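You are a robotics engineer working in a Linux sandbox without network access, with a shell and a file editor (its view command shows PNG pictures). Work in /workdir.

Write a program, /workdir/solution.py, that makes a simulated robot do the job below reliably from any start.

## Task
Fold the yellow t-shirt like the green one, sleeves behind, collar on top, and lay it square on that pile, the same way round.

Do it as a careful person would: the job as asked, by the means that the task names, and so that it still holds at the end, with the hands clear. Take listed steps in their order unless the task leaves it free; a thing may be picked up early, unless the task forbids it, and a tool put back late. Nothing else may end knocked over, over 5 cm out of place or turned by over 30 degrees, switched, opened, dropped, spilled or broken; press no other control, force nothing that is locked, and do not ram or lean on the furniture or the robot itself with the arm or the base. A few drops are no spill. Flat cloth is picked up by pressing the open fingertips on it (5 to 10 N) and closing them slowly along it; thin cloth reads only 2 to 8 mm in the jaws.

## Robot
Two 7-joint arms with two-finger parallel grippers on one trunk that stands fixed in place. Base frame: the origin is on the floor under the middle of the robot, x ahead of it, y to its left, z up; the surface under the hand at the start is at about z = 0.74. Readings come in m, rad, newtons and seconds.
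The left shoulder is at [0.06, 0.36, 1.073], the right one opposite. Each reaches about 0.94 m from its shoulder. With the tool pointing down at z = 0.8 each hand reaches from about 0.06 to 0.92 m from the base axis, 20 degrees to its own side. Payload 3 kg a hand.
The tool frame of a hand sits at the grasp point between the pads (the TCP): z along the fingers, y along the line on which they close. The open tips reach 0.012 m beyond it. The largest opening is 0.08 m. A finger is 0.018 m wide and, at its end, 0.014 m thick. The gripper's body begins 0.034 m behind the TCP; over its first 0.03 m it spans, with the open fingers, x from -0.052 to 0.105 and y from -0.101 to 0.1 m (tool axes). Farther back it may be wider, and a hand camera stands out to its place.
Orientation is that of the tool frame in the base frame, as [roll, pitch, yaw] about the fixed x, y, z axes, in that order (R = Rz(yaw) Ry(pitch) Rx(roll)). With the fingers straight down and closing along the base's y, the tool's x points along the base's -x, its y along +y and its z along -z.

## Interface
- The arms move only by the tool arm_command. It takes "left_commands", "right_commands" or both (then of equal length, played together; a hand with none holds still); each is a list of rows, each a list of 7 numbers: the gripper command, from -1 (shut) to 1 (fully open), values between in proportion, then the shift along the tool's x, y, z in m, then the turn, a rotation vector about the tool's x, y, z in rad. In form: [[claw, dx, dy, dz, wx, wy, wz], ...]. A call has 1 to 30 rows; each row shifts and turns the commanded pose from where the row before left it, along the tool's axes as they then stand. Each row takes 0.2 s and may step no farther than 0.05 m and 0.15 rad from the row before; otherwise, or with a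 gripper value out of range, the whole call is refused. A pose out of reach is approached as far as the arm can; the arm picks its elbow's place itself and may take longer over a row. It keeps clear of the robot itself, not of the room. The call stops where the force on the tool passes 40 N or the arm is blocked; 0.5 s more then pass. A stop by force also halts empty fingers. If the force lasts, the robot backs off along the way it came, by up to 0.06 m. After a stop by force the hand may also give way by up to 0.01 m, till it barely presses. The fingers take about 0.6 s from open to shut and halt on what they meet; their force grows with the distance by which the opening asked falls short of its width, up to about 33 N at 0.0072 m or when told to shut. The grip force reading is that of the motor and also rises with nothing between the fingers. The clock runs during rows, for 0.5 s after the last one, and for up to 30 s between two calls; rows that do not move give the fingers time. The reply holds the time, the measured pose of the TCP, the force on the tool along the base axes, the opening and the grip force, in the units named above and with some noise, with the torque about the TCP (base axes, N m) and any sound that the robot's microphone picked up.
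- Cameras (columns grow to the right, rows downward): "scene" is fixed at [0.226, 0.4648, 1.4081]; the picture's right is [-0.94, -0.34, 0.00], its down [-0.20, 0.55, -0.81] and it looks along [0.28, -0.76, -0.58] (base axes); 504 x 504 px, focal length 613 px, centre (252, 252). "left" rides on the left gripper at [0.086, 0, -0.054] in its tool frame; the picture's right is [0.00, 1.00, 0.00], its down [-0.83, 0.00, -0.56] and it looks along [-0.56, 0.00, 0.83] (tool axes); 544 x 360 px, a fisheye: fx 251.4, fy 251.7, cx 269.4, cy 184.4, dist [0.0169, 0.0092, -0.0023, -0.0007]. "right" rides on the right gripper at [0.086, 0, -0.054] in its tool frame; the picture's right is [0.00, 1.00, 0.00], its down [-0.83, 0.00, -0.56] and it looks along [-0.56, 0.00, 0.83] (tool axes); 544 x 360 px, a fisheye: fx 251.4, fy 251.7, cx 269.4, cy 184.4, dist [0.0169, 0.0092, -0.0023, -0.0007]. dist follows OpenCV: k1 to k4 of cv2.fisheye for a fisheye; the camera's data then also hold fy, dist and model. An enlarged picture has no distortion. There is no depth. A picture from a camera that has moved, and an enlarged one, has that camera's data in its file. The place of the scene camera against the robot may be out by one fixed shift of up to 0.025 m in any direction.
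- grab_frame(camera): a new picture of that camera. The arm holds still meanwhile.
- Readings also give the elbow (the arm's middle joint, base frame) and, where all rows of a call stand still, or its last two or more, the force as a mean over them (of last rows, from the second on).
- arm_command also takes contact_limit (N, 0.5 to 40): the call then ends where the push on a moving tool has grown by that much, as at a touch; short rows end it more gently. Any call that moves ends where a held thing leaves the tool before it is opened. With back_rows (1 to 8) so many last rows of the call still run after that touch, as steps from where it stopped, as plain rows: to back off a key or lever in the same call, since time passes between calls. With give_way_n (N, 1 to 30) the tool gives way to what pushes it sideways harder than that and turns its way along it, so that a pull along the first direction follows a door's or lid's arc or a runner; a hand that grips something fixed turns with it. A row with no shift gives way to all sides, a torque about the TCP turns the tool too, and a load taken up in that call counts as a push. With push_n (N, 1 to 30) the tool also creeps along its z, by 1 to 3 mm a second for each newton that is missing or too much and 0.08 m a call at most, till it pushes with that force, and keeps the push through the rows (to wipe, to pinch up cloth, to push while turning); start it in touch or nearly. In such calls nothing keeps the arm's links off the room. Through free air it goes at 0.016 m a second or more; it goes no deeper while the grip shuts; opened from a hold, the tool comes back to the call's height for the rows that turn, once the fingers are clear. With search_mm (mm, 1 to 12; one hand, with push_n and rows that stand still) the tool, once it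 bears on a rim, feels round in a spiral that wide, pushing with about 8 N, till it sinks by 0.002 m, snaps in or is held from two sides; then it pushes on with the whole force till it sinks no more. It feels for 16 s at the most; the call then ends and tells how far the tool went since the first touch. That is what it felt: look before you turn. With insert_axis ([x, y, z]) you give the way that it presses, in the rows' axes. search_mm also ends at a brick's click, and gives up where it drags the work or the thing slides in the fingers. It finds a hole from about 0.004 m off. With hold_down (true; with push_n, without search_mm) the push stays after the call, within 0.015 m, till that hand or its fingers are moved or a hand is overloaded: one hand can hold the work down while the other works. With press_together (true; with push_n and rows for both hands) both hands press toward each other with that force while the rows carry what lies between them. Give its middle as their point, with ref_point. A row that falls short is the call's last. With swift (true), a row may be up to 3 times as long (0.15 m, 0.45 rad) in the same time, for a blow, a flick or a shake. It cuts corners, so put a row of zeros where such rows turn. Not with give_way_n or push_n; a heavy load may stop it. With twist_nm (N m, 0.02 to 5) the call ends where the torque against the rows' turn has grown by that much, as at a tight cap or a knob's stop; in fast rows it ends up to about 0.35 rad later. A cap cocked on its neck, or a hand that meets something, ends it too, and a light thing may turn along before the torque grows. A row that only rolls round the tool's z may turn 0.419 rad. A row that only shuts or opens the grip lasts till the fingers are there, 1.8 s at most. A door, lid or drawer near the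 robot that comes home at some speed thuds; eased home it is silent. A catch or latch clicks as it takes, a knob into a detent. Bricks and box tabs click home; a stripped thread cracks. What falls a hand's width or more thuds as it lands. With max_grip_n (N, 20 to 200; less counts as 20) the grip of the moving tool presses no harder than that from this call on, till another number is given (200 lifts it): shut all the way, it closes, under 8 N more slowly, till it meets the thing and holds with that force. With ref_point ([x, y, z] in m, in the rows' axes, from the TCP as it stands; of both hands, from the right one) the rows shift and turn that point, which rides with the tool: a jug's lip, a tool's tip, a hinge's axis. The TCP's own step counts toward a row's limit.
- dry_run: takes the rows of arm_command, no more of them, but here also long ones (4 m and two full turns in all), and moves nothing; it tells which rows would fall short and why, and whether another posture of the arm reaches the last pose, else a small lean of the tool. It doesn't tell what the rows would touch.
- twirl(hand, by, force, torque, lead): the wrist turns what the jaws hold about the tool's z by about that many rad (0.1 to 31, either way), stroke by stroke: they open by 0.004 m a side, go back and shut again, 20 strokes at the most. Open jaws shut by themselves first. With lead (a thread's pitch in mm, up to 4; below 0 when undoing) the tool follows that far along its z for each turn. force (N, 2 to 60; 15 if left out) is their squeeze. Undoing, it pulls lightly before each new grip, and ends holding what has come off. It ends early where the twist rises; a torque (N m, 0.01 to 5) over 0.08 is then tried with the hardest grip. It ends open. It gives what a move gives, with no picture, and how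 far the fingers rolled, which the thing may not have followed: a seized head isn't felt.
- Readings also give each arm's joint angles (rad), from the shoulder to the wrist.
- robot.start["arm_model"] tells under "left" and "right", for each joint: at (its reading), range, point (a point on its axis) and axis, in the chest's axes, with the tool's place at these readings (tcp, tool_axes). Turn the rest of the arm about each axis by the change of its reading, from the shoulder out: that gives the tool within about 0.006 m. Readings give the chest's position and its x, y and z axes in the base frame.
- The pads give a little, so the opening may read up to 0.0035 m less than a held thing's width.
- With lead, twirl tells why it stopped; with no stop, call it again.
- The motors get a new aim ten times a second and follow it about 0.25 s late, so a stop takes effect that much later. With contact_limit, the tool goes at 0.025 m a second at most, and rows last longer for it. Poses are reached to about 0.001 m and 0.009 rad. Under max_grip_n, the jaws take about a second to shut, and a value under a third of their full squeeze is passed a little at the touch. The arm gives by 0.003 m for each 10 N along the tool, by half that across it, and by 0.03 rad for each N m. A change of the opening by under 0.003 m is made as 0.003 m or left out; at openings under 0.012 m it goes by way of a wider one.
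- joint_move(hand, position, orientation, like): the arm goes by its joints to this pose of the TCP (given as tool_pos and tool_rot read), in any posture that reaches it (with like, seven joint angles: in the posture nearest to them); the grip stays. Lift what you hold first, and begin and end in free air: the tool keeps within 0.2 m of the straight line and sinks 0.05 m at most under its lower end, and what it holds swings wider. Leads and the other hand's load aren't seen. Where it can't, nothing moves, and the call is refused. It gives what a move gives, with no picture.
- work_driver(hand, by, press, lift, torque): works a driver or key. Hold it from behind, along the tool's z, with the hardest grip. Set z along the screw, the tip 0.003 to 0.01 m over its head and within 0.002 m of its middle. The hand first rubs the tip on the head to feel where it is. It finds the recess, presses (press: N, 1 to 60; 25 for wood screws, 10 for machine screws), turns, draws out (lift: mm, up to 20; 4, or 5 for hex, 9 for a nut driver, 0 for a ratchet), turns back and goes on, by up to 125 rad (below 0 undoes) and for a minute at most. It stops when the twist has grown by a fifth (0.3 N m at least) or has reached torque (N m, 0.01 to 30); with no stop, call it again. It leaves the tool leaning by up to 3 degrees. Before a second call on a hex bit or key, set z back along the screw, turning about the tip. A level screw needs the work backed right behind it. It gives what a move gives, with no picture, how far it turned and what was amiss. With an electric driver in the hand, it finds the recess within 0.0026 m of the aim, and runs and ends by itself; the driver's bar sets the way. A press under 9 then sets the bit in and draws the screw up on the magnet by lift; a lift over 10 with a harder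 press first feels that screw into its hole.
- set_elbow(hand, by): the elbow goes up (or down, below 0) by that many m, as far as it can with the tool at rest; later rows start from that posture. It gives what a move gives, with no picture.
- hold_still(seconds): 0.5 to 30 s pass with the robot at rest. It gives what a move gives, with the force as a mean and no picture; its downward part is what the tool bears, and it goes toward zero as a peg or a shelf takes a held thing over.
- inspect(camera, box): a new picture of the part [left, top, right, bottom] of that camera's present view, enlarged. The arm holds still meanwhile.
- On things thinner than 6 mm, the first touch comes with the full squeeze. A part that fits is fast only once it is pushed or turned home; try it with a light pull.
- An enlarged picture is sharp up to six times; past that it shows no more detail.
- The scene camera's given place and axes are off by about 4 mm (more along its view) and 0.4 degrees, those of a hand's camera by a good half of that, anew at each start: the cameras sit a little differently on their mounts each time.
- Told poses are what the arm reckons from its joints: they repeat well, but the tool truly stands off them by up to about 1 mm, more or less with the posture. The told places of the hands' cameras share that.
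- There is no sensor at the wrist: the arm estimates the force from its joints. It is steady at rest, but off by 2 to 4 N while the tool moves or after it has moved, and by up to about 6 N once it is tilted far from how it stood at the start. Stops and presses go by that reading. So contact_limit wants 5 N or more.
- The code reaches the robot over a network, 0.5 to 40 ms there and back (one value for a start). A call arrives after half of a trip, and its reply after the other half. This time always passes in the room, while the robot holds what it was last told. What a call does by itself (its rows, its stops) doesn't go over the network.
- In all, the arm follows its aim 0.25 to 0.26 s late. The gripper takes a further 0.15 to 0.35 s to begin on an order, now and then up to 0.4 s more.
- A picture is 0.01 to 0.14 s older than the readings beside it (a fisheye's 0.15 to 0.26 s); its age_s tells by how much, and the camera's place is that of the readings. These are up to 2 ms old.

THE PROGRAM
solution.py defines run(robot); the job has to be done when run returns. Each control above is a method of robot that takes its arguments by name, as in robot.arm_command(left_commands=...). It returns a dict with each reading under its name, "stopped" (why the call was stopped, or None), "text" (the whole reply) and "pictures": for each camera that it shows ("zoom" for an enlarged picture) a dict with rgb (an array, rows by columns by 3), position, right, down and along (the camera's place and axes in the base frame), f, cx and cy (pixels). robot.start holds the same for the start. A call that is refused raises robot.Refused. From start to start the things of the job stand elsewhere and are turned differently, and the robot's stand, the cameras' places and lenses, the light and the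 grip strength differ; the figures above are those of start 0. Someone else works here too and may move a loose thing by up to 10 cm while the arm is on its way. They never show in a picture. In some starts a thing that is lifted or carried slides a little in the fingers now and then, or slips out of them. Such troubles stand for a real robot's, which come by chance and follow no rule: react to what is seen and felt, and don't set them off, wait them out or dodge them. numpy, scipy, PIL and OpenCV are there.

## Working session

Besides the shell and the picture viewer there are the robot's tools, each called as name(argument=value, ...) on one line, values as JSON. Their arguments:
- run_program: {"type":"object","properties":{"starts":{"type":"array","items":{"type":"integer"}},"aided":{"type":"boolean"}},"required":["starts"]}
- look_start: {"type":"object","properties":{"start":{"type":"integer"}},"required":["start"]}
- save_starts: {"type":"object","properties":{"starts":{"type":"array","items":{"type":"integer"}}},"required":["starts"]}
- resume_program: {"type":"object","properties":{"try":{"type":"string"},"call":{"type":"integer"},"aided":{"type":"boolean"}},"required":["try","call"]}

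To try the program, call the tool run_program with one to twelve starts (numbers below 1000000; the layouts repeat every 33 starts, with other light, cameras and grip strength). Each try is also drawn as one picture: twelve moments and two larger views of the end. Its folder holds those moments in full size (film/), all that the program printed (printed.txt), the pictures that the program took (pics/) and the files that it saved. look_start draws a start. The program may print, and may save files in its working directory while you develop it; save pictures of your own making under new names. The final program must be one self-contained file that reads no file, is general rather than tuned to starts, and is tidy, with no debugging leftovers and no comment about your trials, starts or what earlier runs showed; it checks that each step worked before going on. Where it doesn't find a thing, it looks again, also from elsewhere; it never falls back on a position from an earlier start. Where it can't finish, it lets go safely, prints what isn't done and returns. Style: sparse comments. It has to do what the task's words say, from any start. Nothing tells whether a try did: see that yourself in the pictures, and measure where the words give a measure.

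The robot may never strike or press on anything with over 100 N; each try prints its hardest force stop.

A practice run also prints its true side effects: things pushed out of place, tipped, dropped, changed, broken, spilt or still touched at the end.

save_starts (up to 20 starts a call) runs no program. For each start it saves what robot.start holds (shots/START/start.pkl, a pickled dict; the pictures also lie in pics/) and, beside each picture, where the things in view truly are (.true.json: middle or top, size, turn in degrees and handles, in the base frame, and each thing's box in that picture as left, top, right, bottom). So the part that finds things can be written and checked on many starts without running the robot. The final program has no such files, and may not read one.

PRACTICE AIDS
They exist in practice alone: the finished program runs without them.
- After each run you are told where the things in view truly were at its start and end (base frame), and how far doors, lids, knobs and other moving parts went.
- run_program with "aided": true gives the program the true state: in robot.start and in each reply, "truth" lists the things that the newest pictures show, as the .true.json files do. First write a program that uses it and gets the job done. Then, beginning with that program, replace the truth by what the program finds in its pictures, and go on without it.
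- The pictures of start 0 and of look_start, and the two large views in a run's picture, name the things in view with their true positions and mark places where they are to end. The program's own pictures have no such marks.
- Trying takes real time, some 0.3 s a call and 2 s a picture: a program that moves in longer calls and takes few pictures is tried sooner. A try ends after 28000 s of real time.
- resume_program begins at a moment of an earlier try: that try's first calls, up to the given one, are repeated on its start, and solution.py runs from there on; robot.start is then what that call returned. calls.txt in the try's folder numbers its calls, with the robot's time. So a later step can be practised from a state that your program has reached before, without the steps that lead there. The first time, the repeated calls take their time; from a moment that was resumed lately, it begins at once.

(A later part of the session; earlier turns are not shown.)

```bash
cd /workdir; sed -n 860,1310p dev/sol.py
```

```text
    return pinch(g, {h: (p, R)}, 0.042, floor + thick)


def string_out(g, site):
    """Shakes out what the left hand holds and draws it along the table."""
    x, y0 = site.line, site.low + 0.06
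    y1 = min(y0 + 0.55, site.high - 0.06)
    top, p = TABLE + 0.54, g.pos("left")
    shake = [{"left": ([x, y0 + 0.1, z],), "speed": 0.6} for z in (top - 0.11, top, top - 0.11, top)]
    g.route({"left": (p + 0.12 * UP,)}, {"left": ([x, y0 + 0.1, top], outward("left")), "speed": 0.35}, *shake,
            {"left": ([x, y0, top - 0.03],)}, spin=2.0, slack=0.04)
    check_hold(g, ["left"])
    g.route({"left": ([x, y1 - 0.04, 0.80],), "speed": 0.3},
            {"left": ([x, y1, 0.775],), "right": ([x - 0.03, y1 - 0.42, 1.13], outward("right")), "speed": 0.4}, spin=2.0)
    site.shirt = np.array([x, y1 - 0.2])


def trail(g, site):
    """The mask of the strung-out shirt and the distance of its points from the left hand."""
    pic = g.picture("right", tag="trail")
    m = cloth_mask([pic])
    if area(m) < 0.008:
        raise Trouble("the shirt is not in view")
    hand = g.pos("left")[:2]
    return cloth_mask([g.close_up("right", pic, at_height(outline(m), TABLE), "trail")]), lambda P: norm(P - hand) * (P[:, 1] < hand[1])


def spread(g, site):
    """Lays out what both hands hold by its ends, drawing it away from the robot."""
    gap = norm(g.pos("left") - g.pos("right")) + 0.005
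    x, y = np.clip(site.edge + 0.42, 0.74, 0.83), min((site.low + site.high) / 2, site.low + 0.32)
    shake_and_lay(g, site, np.array([[x, y + gap / 2], [x, y - gap / 2]]), 0.29)


def unfold(g, site, m, attempt):
    """What trails farthest behind a held point is a corner; two such corners lie across the shirt."""
    g.tuck_right()
    way = toward(2.1 * attempt - 0.1)
    if not take_tip(g, site, "left", m, lambda C: C @ way, 0.018, 0.013):
        return
    for k in range(4):
        string_out(g, site)
        m, distance = trail(g, site)
        note("length", distance(outline(m)).max())  #D
        if distance(outline(m)).max() > (0.43, 0.39, 0.36, 0.3)[k]:
            break
        release(g, ["left"])
        g.tuck_right()
        if not take_tip(g, site, "left", m, distance):
            return
    for inset in (0.014, 0.026):
        if take_tip(g, site, "right", m, distance, inset):
            return spread(g, site)
        g.hurry({"right": ([site.line - 0.03, g.pos("left")[1] - 0.42, 1.13], outward("right"))})
        m, distance = trail(g, site)
    release(g, ["left"])


# ---------------------------------------------------------------- laying it flat

def cloth_end(m, F, q, way):
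    """The point where the cloth ends, going from q along `way`, all in that frame."""
    steps = q + np.arange(0, 0.2, 0.001)[:, None] * way
    return steps[(sample(m.astype(float), F.out(steps)) > 0.5).argmin()]


def shoulder_spots(m, F, t):
    return np.array([cloth_end(m, F, [0.1, k * t], [-1, 0]) + [0.014, 0] for k in (1, -1)])


def hem_spots(m, F):
    Q, spots = F.into(GRID[m]), []
    for k in (1, -1):
        near = Q[np.argsort(norm(Q - HEM * [1, k]))[:1000]]
        spots.append(near[np.argmax(near @ [1, k])] - [0.013, 0.018 * k])
    return np.array(spots)


def plan_lay(g, site, source, grips, free, then):
    """Where to lay the shirt, held at one of these pairs of points, so that a pair of `then` can be pinched next."""
    origins = np.stack(np.meshgrid(np.arange(0.3, 0.95, 0.02), np.arange(-0.3, 0.5, 0.02)), -1).reshape(-1, 1, 2)
    options = []
    for held in grips:
        trail = free - held[0, 0]
        for angle in np.radians(np.arange(0, 360, 10)):
            axes = Frame([0, 0], angle).axes
            start, end, cloth, *spots = (origins + q @ axes for q in (held + [1.1 * trail, 0], held, PATTERN, *then))
            cost = (burden(start, 0.87) + burden(end, 0.86) + 2 * burden(np.array(spots), 0.79).min(0)
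                    + 10 * (site.edge + 0.05 - spots[0][..., 0].min(1)).clip(0) + 0.5 * (site.edge - cloth[..., 0].min(1)).clip(0)
                    + 5 * (site.low + 0.03 - cloth[..., 1].min(1)).clip(0) + 5 * (cloth[..., 1].max(1) - site.high + 0.03).clip(0))
            k = cost.argmin()
            options.append((cost[k], end[k], -trail * np.sign(held[0, 1]), angle, held))
    options.sort(key=lambda option: option[0])
    best = next((option for option in options[:14] if g.possible(*sum(lay_path(site, source, *option[1:3]), []))), options[0])
    note("  plan", best[0], best[1], best[2], np.degrees(best[3]))  #D
    return best[1:]


def hold_and_lay(g, site, F, Q, front):
    """Shakes the shirt out by the shoulders or by the hem at Q; returns its new heading and whether it is face up."""
    by_hem = Q[0, 0] > LENGTH / 2
    Q = min(Q, Q[::-1], key=lambda order: burden(F.out(order), 0.79))
    spots = line_spots(site, F.out(Q))
    if spots is None:
        return None
    gap = norm(Q[0] - Q[1])
    gap += np.clip(2 * HEM_CORNERS[0, 1] - gap, 0.004, 0.02) if by_hem else 0.004
    kept = np.c_[(HEM_CORNERS if by_hem else SHOULDERS)[:, 0], np.sign(Q[:, 1]) * gap / 2]
    grips = [kept * [1, 1 if front else -1]] if by_hem else [kept, kept * [1, -1]]
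    P, length, angle, held = plan_lay(g, site, F.out(Q), grips, *((0, [CREASE]) if by_hem else (LENGTH, [HEM_CORNERS, HEM_CORNERS[::-1]])))
    if pinch(g, spots):
        shake_and_lay(g, site, P, length)
        return angle, front == (held[0, 1] * kept[0, 1] > 0)
    return F.angle, front


def flatten(g, site, tries):
    """Gets the shirt flat and face up; returns the pinches on its near fold line."""
    laid, holds = None, []
    for attempt in tries:
        m, pics = view(g, site, "flat")
        top, top_fit = fit_pattern(m, TOP, laid and laid[0])
        angle = laid[0] if laid and top_fit < 0.6 else top.angle
        hem, hem_fit = fit_pattern(m, BOTTOM, angle)
        neck = neckline(pics, top)
        front = neck is not None or bool(laid) and laid[1] and (top_fit < 0.6 or holds[-1] == TOP)
        off = top.into(hem.out([LENGTH, 0])) - [LENGTH, 0]
        bare, stray = misfit(m, top.out(PATTERN))
        note("fit top", top_fit, top.origin, np.degrees(top.angle), "hem", hem_fit, np.degrees(hem.angle), "off", off, "area", area(m), "bare/stray", 1e4 * bare, 1e4 * stray, "front", front)  #D
        hem_open = hem_fit > 0.42 and abs(wrap(hem.angle - angle)) < 0.4 and area(m) > 0.105
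        aligned = hem_open and abs(wrap(hem.angle - top.angle)) < 0.15 and (np.abs(off) < [0.04, 0.035]).all()
        if aligned and neck is not None and top_fit > 0.55 and bare < 0.012 and top.axis[1] > 0:
            spots = line_spots(site, np.array([hem.out(CREASE[0]), top.out(CREASE[1] + [0, neck])]))
            if spots:
                return spots
        grips = [(TOP, top, shoulder_spots(m, top, (0.135, 0.115, 0.15)[holds.count(TOP) % 3]))] * int(top_fit > 0.5)
        if hem_open:
            grips.insert(0 if aligned or holds[-1:] == [TOP] else 1, (BOTTOM, hem, hem_spots(m, hem)))
        laid = None
        for part, F, Q in grips if len(holds) < 6 else []:
            note("  hold", part, Q)  #D
            laid = hold_and_lay(g, site, F, Q, front)
            if laid:
                holds.append(part)
                break
        else:
            unfold(g, site, m, attempt)
            holds = []
    raise Trouble("the shirt would not lie flat")


# ---------------------------------------------------------------- tucking the sides under

def tuck_near_side(g, site, spots):
    """Hangs the shirt by its near fold line; drawn toward the robot, it comes to lie on the short flap."""
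    gap = stance(pinch_crease(g, spots))[2] + 0.008
    x, y = max(0.44, site.edge + 0.03), strip_place(site) + CREASE[1, 0]
    shake_and_lay(g, site, np.array([[x + CREASE[1, 1] - CREASE[0, 1], y + gap], [x, y]]), -FOLD - CUFF[1], 0)


def strip_sides(m, F, side, stations):
    return np.array([side * cloth_end(m, F, [s, 0], [0, side])[1] for s in stations])


def tuck_far_side(g, site):
    """Lifts the far fold line till its flap hangs free, and lays it down again on the flap."""
    m, pics = view(g, site, "one")
    F, score = fit_pattern(m, WHOLE, np.pi / 2, folded(1))
    neck = neckline(pics, F)
    stations = np.linspace(0.09, 0.37, 5)
    sides = strip_sides(m, F, 1, stations)
    bare, stray = misfit(m, F.out(folded(1)))
    note("one", score, F.origin, np.degrees(F.angle), "sides", sides, "bare/stray cm2", 1e4 * bare, 1e4 * stray)  #D
    if neck is None or np.abs(sides - FOLD).max() > 0.025 or bare > 0.008 or stray > 0.002:
        raise Untidy("the first fold is untidy")
    Q = np.c_[CREASE[:, 0], np.polyval(np.polyfit(stations, sides, 1), CREASE[:, 0]) - 2 * CREASE[:, 1]]
    Q[1, 1] += 0.4 * (neck - CREASE[1, 1] - Q[1, 1])
    Q[0, 1] += np.clip(cloth_end(m, F, [0.38, 0], [0, -1])[1] + 0.072 - Q[0, 1], -0.008, 0.012)
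    Q[0, 0] += cloth_end(m, F, [0.33, Q[0, 1]], [1, 0])[0] - LENGTH
    spots = line_spots(site, F.out(Q))
    if spots is None:
        raise Untidy("the far side is out of reach")
    centre, facing, gap = stance(pinch_crease(g, spots))

    def at(back, height, roll=0.0):
        legs = pair(centre, 0, facing, gap + 0.008, roll)
        return {h: ([*(p[:2] - (slack + k * back) * toward(facing)), TABLE + 0.022 + k * height], R)
                for (h, (p, R, _)), k, slack in zip(legs.items(), (0.9, 1), (0.002, 0.008))}
    g.route(at(0.02, 0.03), at(0.15, 0.15), {"rows": 3}, speed=0.15, slack=0.03)
    g.log("  up")  #D
    check_hold(g, HANDS)
    g.route(at(0.14, 0.13), at(0.065, 0.05, 0.1), at(0.018, 0.006, 0.25), at(0, 0, 0.3), speed=0.15, slack=0.03)
    g.log("  tucked")  #D
    site.shirt = F.out([LENGTH / 2, 0])
    release(g, HANDS, 0.015 * toward(facing))


def find_strip(g, site):
    """The frame of the strip on its middle line, and its mask."""
    m, pics = view(g, site, "strip")
    F, score = fit_pattern(m, WHOLE, np.pi / 2, folded(1, -1))
    stations = np.linspace(0.07, 0.38, 5)
    near, far = (strip_sides(m, F, side, stations) for side in (1, -1))
    slope, offset = np.polyfit(stations, (near - far) / 2, 1)
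    F = Frame(F.out([0, offset]), F.angle + slope)
    neck = neckline(pics, F, TABLE + 0.01)
    bare, stray = misfit(m, F.out(folded(1, -1)), 0.015)
    note("strip", score, F.origin, np.degrees(F.angle), "widths", near + far, "bare/stray cm2", 1e4 * bare, 1e4 * stray)  #D
    if abs(neck or 0) > 0.022 or np.abs(near + far - 2 * FOLD).max() > 0.024 or bare > 0.0015 or stray > 0.0006:
        raise Untidy("the side folds are untidy")
    return F, m


# ---------------------------------------------------------------- sliding the pile

def plan_stroke(site, goal):
    """The stroke that gets the pile nearest to the goal: hooking it toward the robot's middle, or pushing it away."""
    pile, angle = site.pile, facing_pile(site.pile)[0]
    need, options = goal - pile.origin, []
    for k in range(4):
        yaw, facing, hooked = angle - k % 2 * np.pi / 2, angle + k * np.pi / 2, k in (1, 2)
        R, gap = down(yaw, -0.2 if hooked else -0.38), (0.024, 0.017)[k % 2]
        for skew in np.linspace(-0.4, 0.4, 17):
            way = toward(facing + skew)
            start = pile.origin - (PILE[k % 2] + gap) / np.cos(skew) * way
            clear = start[1] > site.wall + max(0.034, 0.135 * abs(np.cos(yaw))) and start[0] > 0.36
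            if clear and need @ way > 0.012 and span("right", [*start, 0.763], R) < STRETCH + 0.012:
                options.append((start, way, need @ way, (gap - 0.011) / np.cos(skew), R, yaw, TABLE + (0.024 if hooked else 0.0175)))
    return max(options, key=lambda option: option[2], default=None)


def stroke(g, site, goal):
    """Slides the pile toward the goal with two fingertips on one of its sides; tells whether there was one to use."""
    plan = plan_stroke(site, goal)
    if plan is None:
        return False
    start, way, length, lead, R, yaw, z = plan
    note("stroke", start, way, length, np.degrees(yaw))  #D
    above = [start[0], max(start[1], site.wall + 0.16), 0.9]
    if start[1] < site.wall + 0.25:
        g.swing(above, R, [1.1, 0.7, -1.1, 2.3, 0.9, 0.7, -yaw - 0.6], -0.18)
    else:
        g.hurry({"right": ([*start, 1.0], R)}, {"right": (above,)})
    end = start + way * (length + lead)
    try:
        g.spare_wall(g.plan([{"right": ([*p, z],)} for p in (start, end)], 0.2, 1)[0])
        g.route({"right": ([*start + [0, 0.02 * (start[1] < site.wall + 0.1)], 0.83], R, claw_of(0.07))}, speed=0.15)
        g.route({"right": ([*start, 0.81],)}, {"right": ([*start, z],)}, speed=0.05, spin=0.5, contact_limit=12)
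        g.log("  down")  #D
        g.route({"right": ([*end, z],)}, speed=0.05, contact_limit=20)
        g.log("  slid")  #D
        site.pile = Frame(site.pile.origin + length * way, site.pile.angle)
        g.route({"right": (g.pos("right") + [*-0.015 * way, 0.006],)})
    except Trouble:
        pass
    x, y, _ = g.pos("right")
    g.route({"right": ([x, y + 0.003, 0.87],)}, {"right": ([x, max(y, site.wall + 0.22), 0.92],)}, slack=0.03)
    return True


def facing_pile(pile):
    """The heading of the hands over the pile, and 1 where the collar lies that way."""
    way = 1 if pile.axis[0] > 0 else -1
    return heading(way * pile.axis), way


def laying(pile):
    """Legs that hang the doubled strip beyond the pile's collar end and draw it over the pile."""
    return [pair(pile.out([s, 0]), PILE_TOP + height, facing_pile(pile)[0], GAP + 0.004, 0, TILTS)
            for s, height in ((0.15, 0.262), (0.145, 0.215), (0.11, 0.198), (-0.018, 0.074), (-0.068, 0.04), (-0.09, 0.03))]


def strain(site, pile):
    """By how much the hands would be short of reach or of room at a pile in that place."""
    left, right = (np.array([leg[h][0] for leg in laying(pile)]) for h in HANDS)
    far = norm(left[:, :2] - shoulder("left")[:2]) - 0.825 - 0.35 * (left[:, 2] - PILE_TOP)
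    return max(0, far.max()) + max(0, site.wall + 0.2 - right[:, 1].min()) + 0.5 * max(0, 0.36 - right[:, 0].min())


def pile_goal(site, obstacle=None):
    """The nearest place for the pile that both hands reach and that is clear of the obstacle's points."""
    here = site.pile

    def cost(shift):
        pile = Frame(here.origin + shift, here.angle)
        over = max(0, min(site.edge + 0.005, corners(here)[:, 0].min()) - corners(pile)[:, 0].min())
        crowd = 0 if obstacle is None else max(0, 0.022 - off_pile(pile, obstacle).min())
        skew = abs(wrap(heading(shift) - facing_pile(here)[0] - np.pi / 2)) * shift.any()
        return norm(shift) + 10 * strain(site, pile) + 30 * (over + crowd) + 0.05 * (skew > 0.35)
    shifts = (np.array([a, b]) for a in 0.015 * np.arange(-12, 5) for b in 0.015 * np.arange(18))
    return here.origin + min((v for v in shifts if v @ toward(facing_pile(here)[0] - 0.35) <= 0), key=cost)


def strip_place(site):
    """The y for the collar that leaves room for the pile."""
    low = max(site.low, corners(Frame(pile_goal(site), site.pile.angle))[:, 1].max() + 0.012)
    return min(max(low + 0.06, -0.1), site.high - 0.015 - LENGTH)


def fetch_pile(g, site, F):
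    """Slides the pile into the reach of both hands; tells whether it had to."""
    obstacle = F.out(rim(np.array([[-0.045, 0.1], [LENGTH, 0.1], [LENGTH, -0.1], [-0.045, -0.1]]))[0])
    for k in range(5):
        meant = site.pile
        find_pile(g, site)
        if k == 0:
            found, site.pile = site.pile, meant
            site.moved(found)
        goal = pile_goal(site, obstacle)
        note("goal", goal, "strain", strain(site, site.pile))  #D
        if strain(site, site.pile) < 0.012 or k == 4:
            break
        site.home = site.home or site.pile
        if not stroke(g, site, goal):
            break
    if strain(site, site.pile) > 0.05:
        raise Trouble("the pile could not be brought within reach")


def return_pile(g, site):
    """Slides the pile back to where it stood; returns how far from there it ends."""
    if site.home is None:
        return 0.0
    for _ in range(4):
        if norm(site.home.origin - site.pile.origin) < 0.022 or not stroke(g, site, site.home.origin):
            break
        seen = colours(over_pile(g, site, z=1.2), PILE_TOP + 0.01)
        site.pile = track(site.pile, seen["green"] | seen["yellow"], seen["wood"]) or site.pile
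        note("back", site.pile.origin, "home", site.home.origin, [t for t in g.robot.grab_frame(camera="right").get("truth") or [] if "t-shirt" in t["name"]])  #D
    return norm(site.home.origin - site.pile.origin)


# ---------------------------------------------------------------- onto the pile

def lift_strip(g, site, F, P):
    """Lifts the strip by its middle, peeling the upper half off the table, and turns it to face the pile's way."""
    (centre, facing, gap), final = stance(P), facing_pile(site.pile)[0]
    beside = np.array([np.clip(site.pile.origin[0] + 0.05, 0.55, 0.65), site.pile.origin[1] + 0.2])
    top = centre - 0.15 * F.axis
    g.route(*[pair(centre - along * F.axis, z, facing, gap + 0.004, 0, TILTS) for along, z in ((0.01, 0.79), (0.1, 0.9), (0.15, 0.97), (0.15, 1.02))],
            speed=0.15, slack=0.03)
    g.log("  hung")  #D
    check_hold(g, HANDS)
    g.route(pair(beside, 1.12, final, gap + 0.004, 0, TILTS), speed=0.15, spin=0.7, slack=0.03)
    g.log("  turned")  #D


def take_middle(g, site):
    """Pinches all layers of the strip on both sides of its middle; returns its frame and the two points."""
    for layers in (2 * LAYERS, 2 * LAYERS, LAYERS):
        F, m = find_strip(g, site)
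        middle = np.mean([cloth_end(m, F, [MIDDLE, 0], [0, k]) for k in (-1, 1)], 0)
        Q = middle + [[0, -GAP / 2], [0, GAP / 2]]
        P = F.out(Q)[::facing_pile(site.pile)[1]]
        centre, facing, gap = stance(P)
        note("  spots", Q)  #D
        approach = [pair(centre, 0.97, facing / 2, gap + 0.12, 0, TILTS, claw_of(0.064)), pair(centre, 0.87, facing, gap + 0.02, 0, TILTS)]
        g.hurry(*approach)
        nip(g, {h: (np.array(p[:2]), R) for h, (p, R, _) in pair(centre, 0, facing, gap, 0, TILTS).items()}, 0.064, TABLE + 0.002)
        if min(map(g.width, HANDS)) > layers:
            return F, P
        g.route({h: (None, None, claw_of(0.064)) for h in HANDS} | {"rows": 4})
        g.hurry(*approach[::-1])
    raise Untidy("the strip could not be pinched")


def stack(g, site):
    """Lays the doubled strip on the pile."""
    fetch_pile(g, site, find_strip(g, site)[0])
    F, P = take_middle(g, site)
    lift_strip(g, site, F, P)
    for _ in range(3):
        g.route(laying(site.pile)[0], {"rows": 3}, speed=0.12, spin=0.8, slack=0.03)
        seen = colours(g.picture("right", tag="lower"), PILE_TOP - 0.004)
        pile = track(site.pile, seen["green"], seen["wood"])
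        if pile is None or norm(pile.origin - site.pile.origin) < 0.018:
            break
        site.moved(pile)
        if strain(site, pile) > 0.05:
            raise Trouble("the pile was moved out of reach")
    check_hold(g, HANDS)
    [g.picture(h, tag="lower") for h in ("left",)]  #D
    g.route(*laying(site.pile)[1:], speed=0.1, slack=0.03)
    g.log("  upper")  #D
    [g.picture(h, tag="upper") for h in HANDS]  #D
    site.shirt = site.pile.origin
    release(g, HANDS, -0.032 * site.pile.axis)
    g.hurry({"left": (g.pos("left") + [0.05, 0.25, 0.2],), "right": (g.pos("right") + [0.08, 0.04, 0.15],)})


def check_packet(g, site):
    """Measures the packet's edges and size against the pile's."""
    pic = over_pile(g, site, z=1.2)
    m = cloth_mask([pic], PILE_TOP + 0.014)
    if area(m) < 0.02:
        raise Untidy("the shirt is not on the pile")
    Q = site.pile.into(GRID[m])
    edges = np.array([Q.max(0) - PILE, -Q.min(0) - PILE])
    bare = misfit(m, corners(site.pile), 0.025)[0]
    green = area(opened(colours(pic, PILE_TOP)["green"], 3))
    note("packet edges", edges.T, "size", edges.sum(0), "bare/green", 1e4 * bare, 1e4 * green, [t for t in g.robot.grab_frame(camera="right").get("truth") or [] if "t-shirt" in t["name"]])  #D
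    return  #D
    if max(np.abs(edges).max(), np.abs(edges.sum(0)).max()) > 0.025 or bare > 0.001 or green > 0.009:
        raise Untidy("the shirt does not lie square on the pile")


def fold(g, site):
    """Takes the steps in turn, going back where one fails; returns what went wrong in the end, if anything."""
    tries = iter(range(24))
    steps = [lambda g, site: tuck_near_side(g, site, flatten(g, site, tries)), tuck_far_side, stack, check_packet]
    k, failures = 0, []
    while k < len(steps):
        try:
            steps[k](g, site)
            k += 1
        except Trouble as why:
            note("TROUBLE", why)  #D
            if not isinstance(why, Untidy):
                let_go(g, site)
            if len(failures) > 12 or g.now["clock"] > PATIENCE:
                return why
            failures.append(k)
            if isinstance(why, Untidy) or failures[-3:] == [k] * 3:
                k = 0


def run(robot):
    g = Rig(robot)
    try:
        site = Site(g)
        find_pile(g, site)
    except Trouble as why:
        print(f"Not done, nothing was touched: {why}.")
        return
    problem = fold(g, site)
    try:
        off = return_pile(g, site)
        g.tuck_right()
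        g.hurry({h: (None, None, 1.0) for h in HANDS} | {"left": ([0.4, 0.3, 1.2], outward("left"), 1.0)})
        if off > 0.04:
            print(f"Not done: the pile is {100 * off:.0f} cm from where it stood.")
    except Trouble as why:
        let_go(g, site)
        print(f"Not done: the pile may not be back in its place: {why}.")
    g.log("end")  #D
    print(f"Not done: the shirt is not folded on the pile: {problem}." if problem else "The shirt lies folded on the pile.")
```

```bash
cd /workdir; ls runs | tail -12; cat dev/ls.sh; cat dev/sv.py; for s in 64 65; do echo == $s; ls runs/031_start$s | head -20; grep -n -i -E "stop|force" runs/031_start$s/calls.txt | head; done
```

```text
030_start28
030_start31
030_start32
030_start8
031_start46
031_start47
031_start48
031_start55
031_start59
031_start61
031_start64
031_start65
#!/bin/bash
r=$1; shift
for s in "$@"; do echo "=== $s"; grep -e shut -e TROUBLE -e '^fit' -e '^length' -e '^one [0-9]' -e '^strip [0-9]' -e '^packet' -e '^stroke' -e '^back' -e '!!' -e dry -e '^site [0-9]' runs/${r}_start$s/log.txt | sed -e 's/ F\[[^]]*\]//g' -e 's/ el .*//' -e 's/\[{.*//' -e 's/\[ /[/g; s/  */ /g' -e 's/bare.stray\( cm2\)\?/bs/' -e 's/ | r \[0.3[23]9\? -0.30\?1\? 1.1[45][^|]*//' | cut -c1-${W:-170}; done
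"""ortho montage of the two-hand views of runs: sv.py cols width run[:lo-hi]..."""
from dev.tools import *
import sys
cols,w=int(sys.argv[1]),int(sys.argv[2])
ims=[];lab=[]
for r in sys.argv[3:]:
    lo,hi=0,999
    if ':' in r: r,p=r.split(':'); lo,hi=map(int,p.split('-'))
    for f in sorted(glob.glob(f'runs/{r}/v*_rz.pkl')):
        n=int(f.split('/')[-1][1:4]); tag=f.split('_')[-2]
        if not lo<=n<=hi or tag in('pile',) or (tag=='trail' and 'T' not in sys.argv[0]+__import__('os').environ.get('T','')): continue
        p=load(f); im=ortho(p,0.25,0.95,-0.25,0.45,0.7/w,z=0.745)
        ims.append(im[:w,:w,::-1].copy()); lab.append(r.split('start')[1]+' '+str(n)+' '+tag)
cv2.imwrite('dev/m1.png',mont(ims,cols,w,lab))
== 64
calls.txt
film
film.png
log.txt
pics
printed.txt
solution.py
v001_site_l.pkl
v002_site_r.pkl
v003_pile_r.pkl
v004_pile_rz.pkl
v005_flat_l.pkl
v006_flat_r.pkl
v007_flat_lz.pkl
v008_flat_rz.pkl
v009_trail_r.pkl
v010_trail_rz.pkl
v011_trail_r.pkl
v012_trail_rz.pkl
v013_flat_l.pkl
== 65
calls.txt
film
film.png
log.txt
pics
printed.txt
solution.py
v001_site_l.pkl
v002_site_r.pkl
v003_pile_r.pkl
v004_pile_rz.pkl
v005_flat_l.pkl
v006_flat_r.pkl
v007_flat_lz.pkl
v008_flat_rz.pkl
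v009_trail_r.pkl
v010_trail_rz.pkl
v011_trail_r.pkl
v012_trail_rz.pkl
v013_flat_l.pkl
```

```bash
cd /workdir; bash dev/ls.sh 031 46 48 55 47
```

```text
=== 46
site 0.286 -0.582 0.416 [0.485, -0.398] [0.509, -0.167]
fit top 0.289 [0.584, -0.167] 170.315 hem -0.148 169.538 off [-0.261, 0.01] area 0.031 bs 1000.36 2.44 front False
 shut* t=20.9/191 | l [0.563 -0.126 0.758] w0.0034
length 0.271
 shut t=41.2/361 | l [0.409 0.112 0.756] w0.0047
length 0.393
 shut t=57.1/593 | l [0.479 0.353 0.773] w0.0047 | r [0.427 -0.023 0.755] w0.0039
fit top 0.803 [0.522, 0.021] 28.189 hem 0.333 -0.969 off [-0.222, -0.02] area 0.079 bs 601.08 0.0 front False
 shut* t=81.0/896 | l [0.508 0.166 0.755] w0.0036 | r [0.638 -0.069 0.755] w0.0036
fit top 0.687 [0.862, 0.005] 169.15 hem 0.657 169.234 off [0.001, -0.002] area 0.142 bs 6.0 0.0 front True
 shut* t=105.3/1131 | l [0.456 0.002 0.755] w0.0034 | r [0.807 -0.067 0.756] w0.0036
one 0.583 [0.521, -0.094] 89.086 sides [0.08, 0.079, 0.078, 0.081, 0.085] bs 0.0 1.52
 shut* t=133.0/1309 | l [0.615 0.302 0.755] w0.0029 | r [0.614 -0.053 0.755] w0.0036
strip 0.769 [0.531, -0.093] 89.993 widths [0.175, 0.165, 0.167, 0.171, 0.169] bs 0.0 0.0
stroke [0.488, -0.501] [-0.021, 1.0] 0.09 -74.5
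strip 0.784 [0.528, -0.093] 89.553 widths [0.173, 0.167, 0.169, 0.171, 0.169] bs 0.0 0.0
 shut* t=184.6/1585 | l [0.588 0.144 0.757] w0.0057 | r [0.476 0.146 0.759] w0.007
packet edges [[-0.002, 0.006], [-0.003, 0.004]] size [0.003, 0.001] bare/green 0.0 0.0 
stroke [0.459, -0.186] [0.13, -0.991] 0.088 -71.047
back [0.492, -0.382] home [0.486, -0.386] 
=== 48
site 0.328 -0.53 0.462 [0.502, -0.318] [0.586, -0.022]
fit top 0.216 [0.627, 0.037] -138.342 hem -0.196 -142.512 off [-0.268, -0.007] area 0.029 bs 1018.52 0.0 front False
 shut* t=16.8/109 | l [0.663 -0.069 0.76 ] w0.0075
length 0.214
 shut* t=40.0/324 | l [0.537 0.207 0.754] w0.0037
length 0.42
 shut* t=54.7/518 | l [0.49 0.4 0.776] w0.0037 | r [0.485 -0.006 0.753] w0.0035
fit top 0.319 [0.401, 0.168] -10.115 hem 0.474 1.602 off [-0.113, 0.032] area 0.106 bs 371.92 53.28 front False
 shut* t=74.7/706 | l [0.723 0.329 0.756] w0.0045 | r [0.732 -0.041 0.756] w0.0047
fit top 0.262 [0.688, 0.147] -175.847 hem 0.507 158.287 off [-0.133, -0.039] area 0.104 bs 410.28 41.72 front True
 shut* t=107.5/1023 | l [0.344 -0.016 0.757] w0.0
fit top 0.295 [0.681, 0.124] -177.932 hem 0.498 158.64 off [-0.142, -0.053] area 0.102 bs 425.04 55.52 front False
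 shut* t=119.4/1080 | l [0.711 0.18 0.761] w0.0 | r [0.331 -0.3 1.15 ] w0.0795
fit top 0.287 [0.681, 0.126] -177.695 hem 0.536 157.631 off [-0.142, -0.051] area 0.103 bs 416.96 51.68 front False
 shut* t=134.4/1158 | l [0.455 0.351 0.756] w0.0055
length 0.466
 shut* t=154.4/1340 | l [0.487 0.401 0.776] w0.0055 | r [0.507 -0.051 0.754] w0.0037
fit top 0.705 [0.535, 0.301] -47.361 hem 0.328 3.088 off [-0.192, 0.034] area 0.091 bs 465.48 1.92 front True
 shut* t=177.2/1578 | l [0.674 0.35 0.756] w0.004 | r [0.476 0.168 0.754] w0.0035
fit top 0.662 [0.828, 0.064] 147.469 hem 0.697 145.939 off [-0.002, 0.005] area 0.139 bs 25.36 0.0 front False
 shut* t=202.1/1794 | l [0.547 0.396 0.754] w0.0037 | r [0.397 0.17 0.754] w0.0037
fit top 0.664 [0.386, 0.028] 23.561 hem 0.654 21.476 off [-0.001, -0.028] area 0.132 bs 92.0 5.8 front True
 shut* t=230.4/1965 | l [0.731 0.237 0.756] w0.004 | r [0.39 0.124 0.754] w0.0045
one 0.403 [0.52, -0.077] 89.354 sides [0.085, 0.088, 0.084, 0.085, 0.08] bs 41.32 11.44
 shut t=260.1/2165 | l [0.614 0.29 0.756] w0.0043 | r [0.61 -0.035 0.755] w0.004
strip 0.517 [0.511, -0.098] 86.95 widths [0.173, 0.179, 0.177, 0.173, 0.168] bs 12.76 0.0
stroke [0.513, -0.427] [-0.023, 1.0] 0.045 -97.284
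strip 0.508 [0.515, -0.1] 86.623 widths [0.174, 0.179, 0.177, 0.171, 0.167] bs 11.96 0.0
 shut* t=305.7/2388 | l [0.588 0.134 0.758] w0.004 | r [0.474 0.141 0.756] w0.0088
strip 0.421 [0.512, -0.107] 86.009 widths [0.173, 0.181, 0.171, 0.181, 0.171] bs 32.92 0.0
TROUBLE the side folds are untidy
fit top 0.277 [0.63, 0.148] 167.749 hem 0.315 175.74 off [-0.256, 0.077] area 0.068 bs 757.92 73.24 front False
 shut* t=325.0/2498 | l [0.446 -0.036 0.756] w0.0037
length 0.4
 shut* t=343.7/2626 | l [0.466 0.018 0.754] w0.003
length 0.415
 shut t=358.2/2763 | l [0.488 0.4 0.775] w0.003 | r [0.463 0.002 0.758] w0.0045
fit top 0.251 [0.565, 0.298] -38.124 hem 0.17 3.797 off [-0.23, 0.016] area 0.063 bs 747.16 30.4 front False
 shut* t=386.7/2904 | l [0.741 -0.046 0.758] w0.003
length 0.404
 shut t=407.1/3043 | l [0.541 0.014 0.755] w0.0035
length 0.407
 shut* t=423.2/3219 | l [0.488 0.4 0.776] w0.0032 | r [0.5 0.008 0.756] w0.005
=== 55
site 0.238 -0.58 0.412 [0.421, -0.385] [0.485, -0.145]
fit top 0.211 [0.549, -0.098] -155.284 hem -0.199 -161.131 off [-0.265, -0.012] area 0.028 bs 1025.12 0.0 front False
 shut* t=16.6/124 | l [0.55 -0.192 0.756] w0.0078
length 0.217
 shut* t=36.8/338 | l [0.556 0.161 0.754] w0.0034
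length 0.414
 shut t=52.6/538 | l [0.478 0.349 0.772] w0.0034 | r [0.505 -0.048 0.756] w0.0039
fit top 0.331 [0.686, -0.043] 127.211 hem 0.474 97.976 off [-0.146, -0.073] area 0.107 bs 406.24 99.32 front False
 shut* t=78.2/746 | l [0.457 0.199 0.755] w0.0
fit top 0.345 [0.686, -0.044] 127.389 hem 0.688 -171.671 off [-0.205, 0.146] area 0.108 bs 398.56 101.76 front False
 shut* t=94.8/856 | l [0.467 -0.079 0.757] w0.0025
length 0.445
 shut* t=112.2/1077 | l [0.483 0.352 0.774] w0.0025 | r [0.564 -0.071 0.756] w0.005
fit top 0.397 [0.548, -0.044] 42.215 hem 0.323 2.072 off [-0.216, -0.042] area 0.08 bs 591.24 9.68 front False
 shut* t=136.6/1269 | l [0.732 -0.142 0.754] w0.0045
length 0.396
 shut* t=157.9/1445 | l [0.569 -0.024 0.754] w0.0031
length 0.428
 shut* t=176.9/1699 | l [0.478 0.351 0.774] w0.0031 | r [0.458 -0.061 0.755] w0.0062
fit top 0.382 [0.509, 0.136] -25.299 hem 0.321 4.604 off [-0.173, 0.0] area 0.079 bs 593.04 15.56 front False
 shut* t=198.1/1878 | l [0.704 0.295 0.757] w0.0048
length 0.443
 shut* t=213.2/2007 | l [0.483 0.35 0.774] w0.0048 | r [0.559 -0.071 0.755] w0.0056
fit top 0.402 [0.554, -0.04] 40.634 hem 0.385 0.009 off [-0.222, -0.037] area 0.073 bs 631.72 6.6 front False
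 shut* t=237.0/2211 | l [0.678 -0.123 0.759] w0.0048
length 0.326
 shut* t=255.7/2375 | l [0.492 0.038 0.755] w0.0042
length 0.415
 shut* t=270.0/2536 | l [0.478 0.351 0.772] w0.0042 | r [0.534 -0.048 0.754] w0.0036
fit top 0.731 [0.509, -0.041] 42.941 hem 0.365 -2.092 off [-0.204, -0.062] area 0.094 bs 443.64 4.64 front False
 shut* t=295.0/2735 | l [0.461 0.098 0.755] w0.0025 | r [0.644 -0.1 0.754] w0.0039
fit top 0.393 [0.821, 0.054] -159.737 hem 0.543 -169.555 off [-0.047, -0.072] area 0.123 bs 234.6 65.64 front True
 shut t=314.0/2838 | l [0.422 0.113 0.754] w0.0031 | r [0.478 -0.145 0.754] w0.0036
fit top 0.633 [0.733, -0.045] 141.706 hem 0.65 141.112 off [-0.015, -0.023] area 0.134 bs 75.24 5.52 front True
 shut t=339.6/2950 | l [0.396 0.147 0.755] w0.0031 | r [0.652 -0.079 0.754] w0.0036
one 0.552 [0.524, -0.091] 88.264 sides [0.085, 0.081, 0.081, 0.083, 0.083] bs 0.0 1.32
 shut t=368.9/3131 | l [0.618 0.306 0.755] w0.0039 | r [0.614 -0.052 0.755] w0.0036
strip 0.662 [0.527, -0.094] 88.923 widths [0.171, 0.165, 0.173, 0.175, 0.175] bs 0.0 0.0
stroke [0.38, -0.481] [0.402, 0.915] 0.114 -105.131
strip 0.703 [0.533, -0.089] 89.213 widths [0.169, 0.167, 0.174, 0.175, 0.175] bs 0.0 0.0
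 shut* t=417.8/3408 | l [0.593 0.147 0.759] w0.0073 | r [0.48 0.151 0.758] w0.0073
=== 47
site 0.432 -0.538 0.468 [0.721, -0.364] [0.588, -0.048]
fit top 0.26 [0.661, -0.045] 170.721 hem -0.18 167.242 off [-0.262, -0.01] area 0.029 bs 1010.64 0.0 front False
 shut* t=17.7/110 | l [0.637 -0.02 0.758] w0.0032
length 0.27
 shut* t=37.6/298 | l [0.532 0.147 0.755] w0.0037
length 0.437
 shut* t=53.2/482 | l [0.592 0.393 0.778] w0.0037 | r [0.565 -0.027 0.755] w0.0037
fit top 0.372 [0.683, -0.011] 51.235 hem -0.079 31.929 off [-0.213, -0.033] area 0.059 bs 766.64 25.96 front False
 shut* t=84.5/811 | l [0.817 0.331 0.758] w0.0065
length 0.456
 shut t=99.7/1036 | l [0.595 0.393 0.773] w0.0063 | r [0.569 -0.048 0.756] w0.0045
fit top 0.451 [0.674, -0.019] 43.874 hem 0.347 5.843 off [-0.225, -0.023] area 0.072 bs 665.16 13.72 front False
 shut* t=130.0/1272 | l [0.724 -0.044 0.755] w0.0018
TROUBLE the cloth slipped out
fit top 0.444 [0.676, -0.02] 43.058 hem 0.343 5.921 off [-0.223, -0.023] area 0.074 bs 655.84 14.72 front False
 shut* t=163.7/1403 | l [0.845 0.009 0.76 ] w0.0
fit top 0.445 [0.677, -0.02] 43.641 hem 0.34 6.691 off [-0.222, -0.027] area 0.075 bs 645.56 15.32 front False
 shut* t=179.1/1470 | l [0.815 0.328 0.757] w0.0053
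length 0.469
 shut* t=198.9/1743 | l [0.595 0.394 0.775] w0.005 | r [0.598 -0.062 0.754] w0.004
fit top 0.407 [0.669, -0.001] 41.924 hem 0.236 -1.529 off [-0.245, -0.016] area 0.061 bs 762.24 23.8 front False
 shut* t=218.6/1899 | l [0.786 -0.102 0.763] w0.003
length 0.468
 shut* t=235.2/2035 | l [0.59 0.392 0.777] w0.0027 | r [0.577 -0.061 0.753] w0.004
fit top 0.256 [0.661, 0.01] 26.685 hem -0.048 0.85 off [-0.261, 0.008] area 0.048 bs 899.8 40.96 front False
 shut* t=262.2/2270 | l [0.808 -0.072 0.76 ] w0.0025
length 0.428
 shut t=283.3/2430 | l [0.6 -0.023 0.757] w0.0075
length 0.338
 shut* t=307.6/2627 | l [0.632 0.068 0.755] w0.004
length 0.427
 shut* t=323.2/2771 | l [0.595 0.391 0.774] w0.004 | r [0.566 -0.021 0.754] w0.0047
fit top 0.729 [0.619, -0.03] 46.088 hem 0.341 1.504 off [-0.209, -0.038] area 0.083 bs 519.52 1.28 front False
 shut* t=346.3/2912 | l [0.565 0.108 0.755] w0.004 | r [0.76 -0.078 0.755] w0.004
fit top 0.776 [0.917, 0.063] -177.475 hem 0.695 -177.782 off [-0.003, -0.016] area 0.138 bs 20.8 0.0 front True
 shut* t=375.5/3124 | l [0.496 0.192 0.755] w0.0037 | r [0.503 -0.075 0.754] w0.0035
fit top 0.664 [0.642, -0.109] 101.769 hem 0.699 102.012 off [-0.003, -0.013] area 0.138 bs 38.52 0.0 front True
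 shut* t=408.3/3382 | l [0.495 0.262 0.755] w0.004 | r [0.55 -0.085 0.754] w0.0037
```

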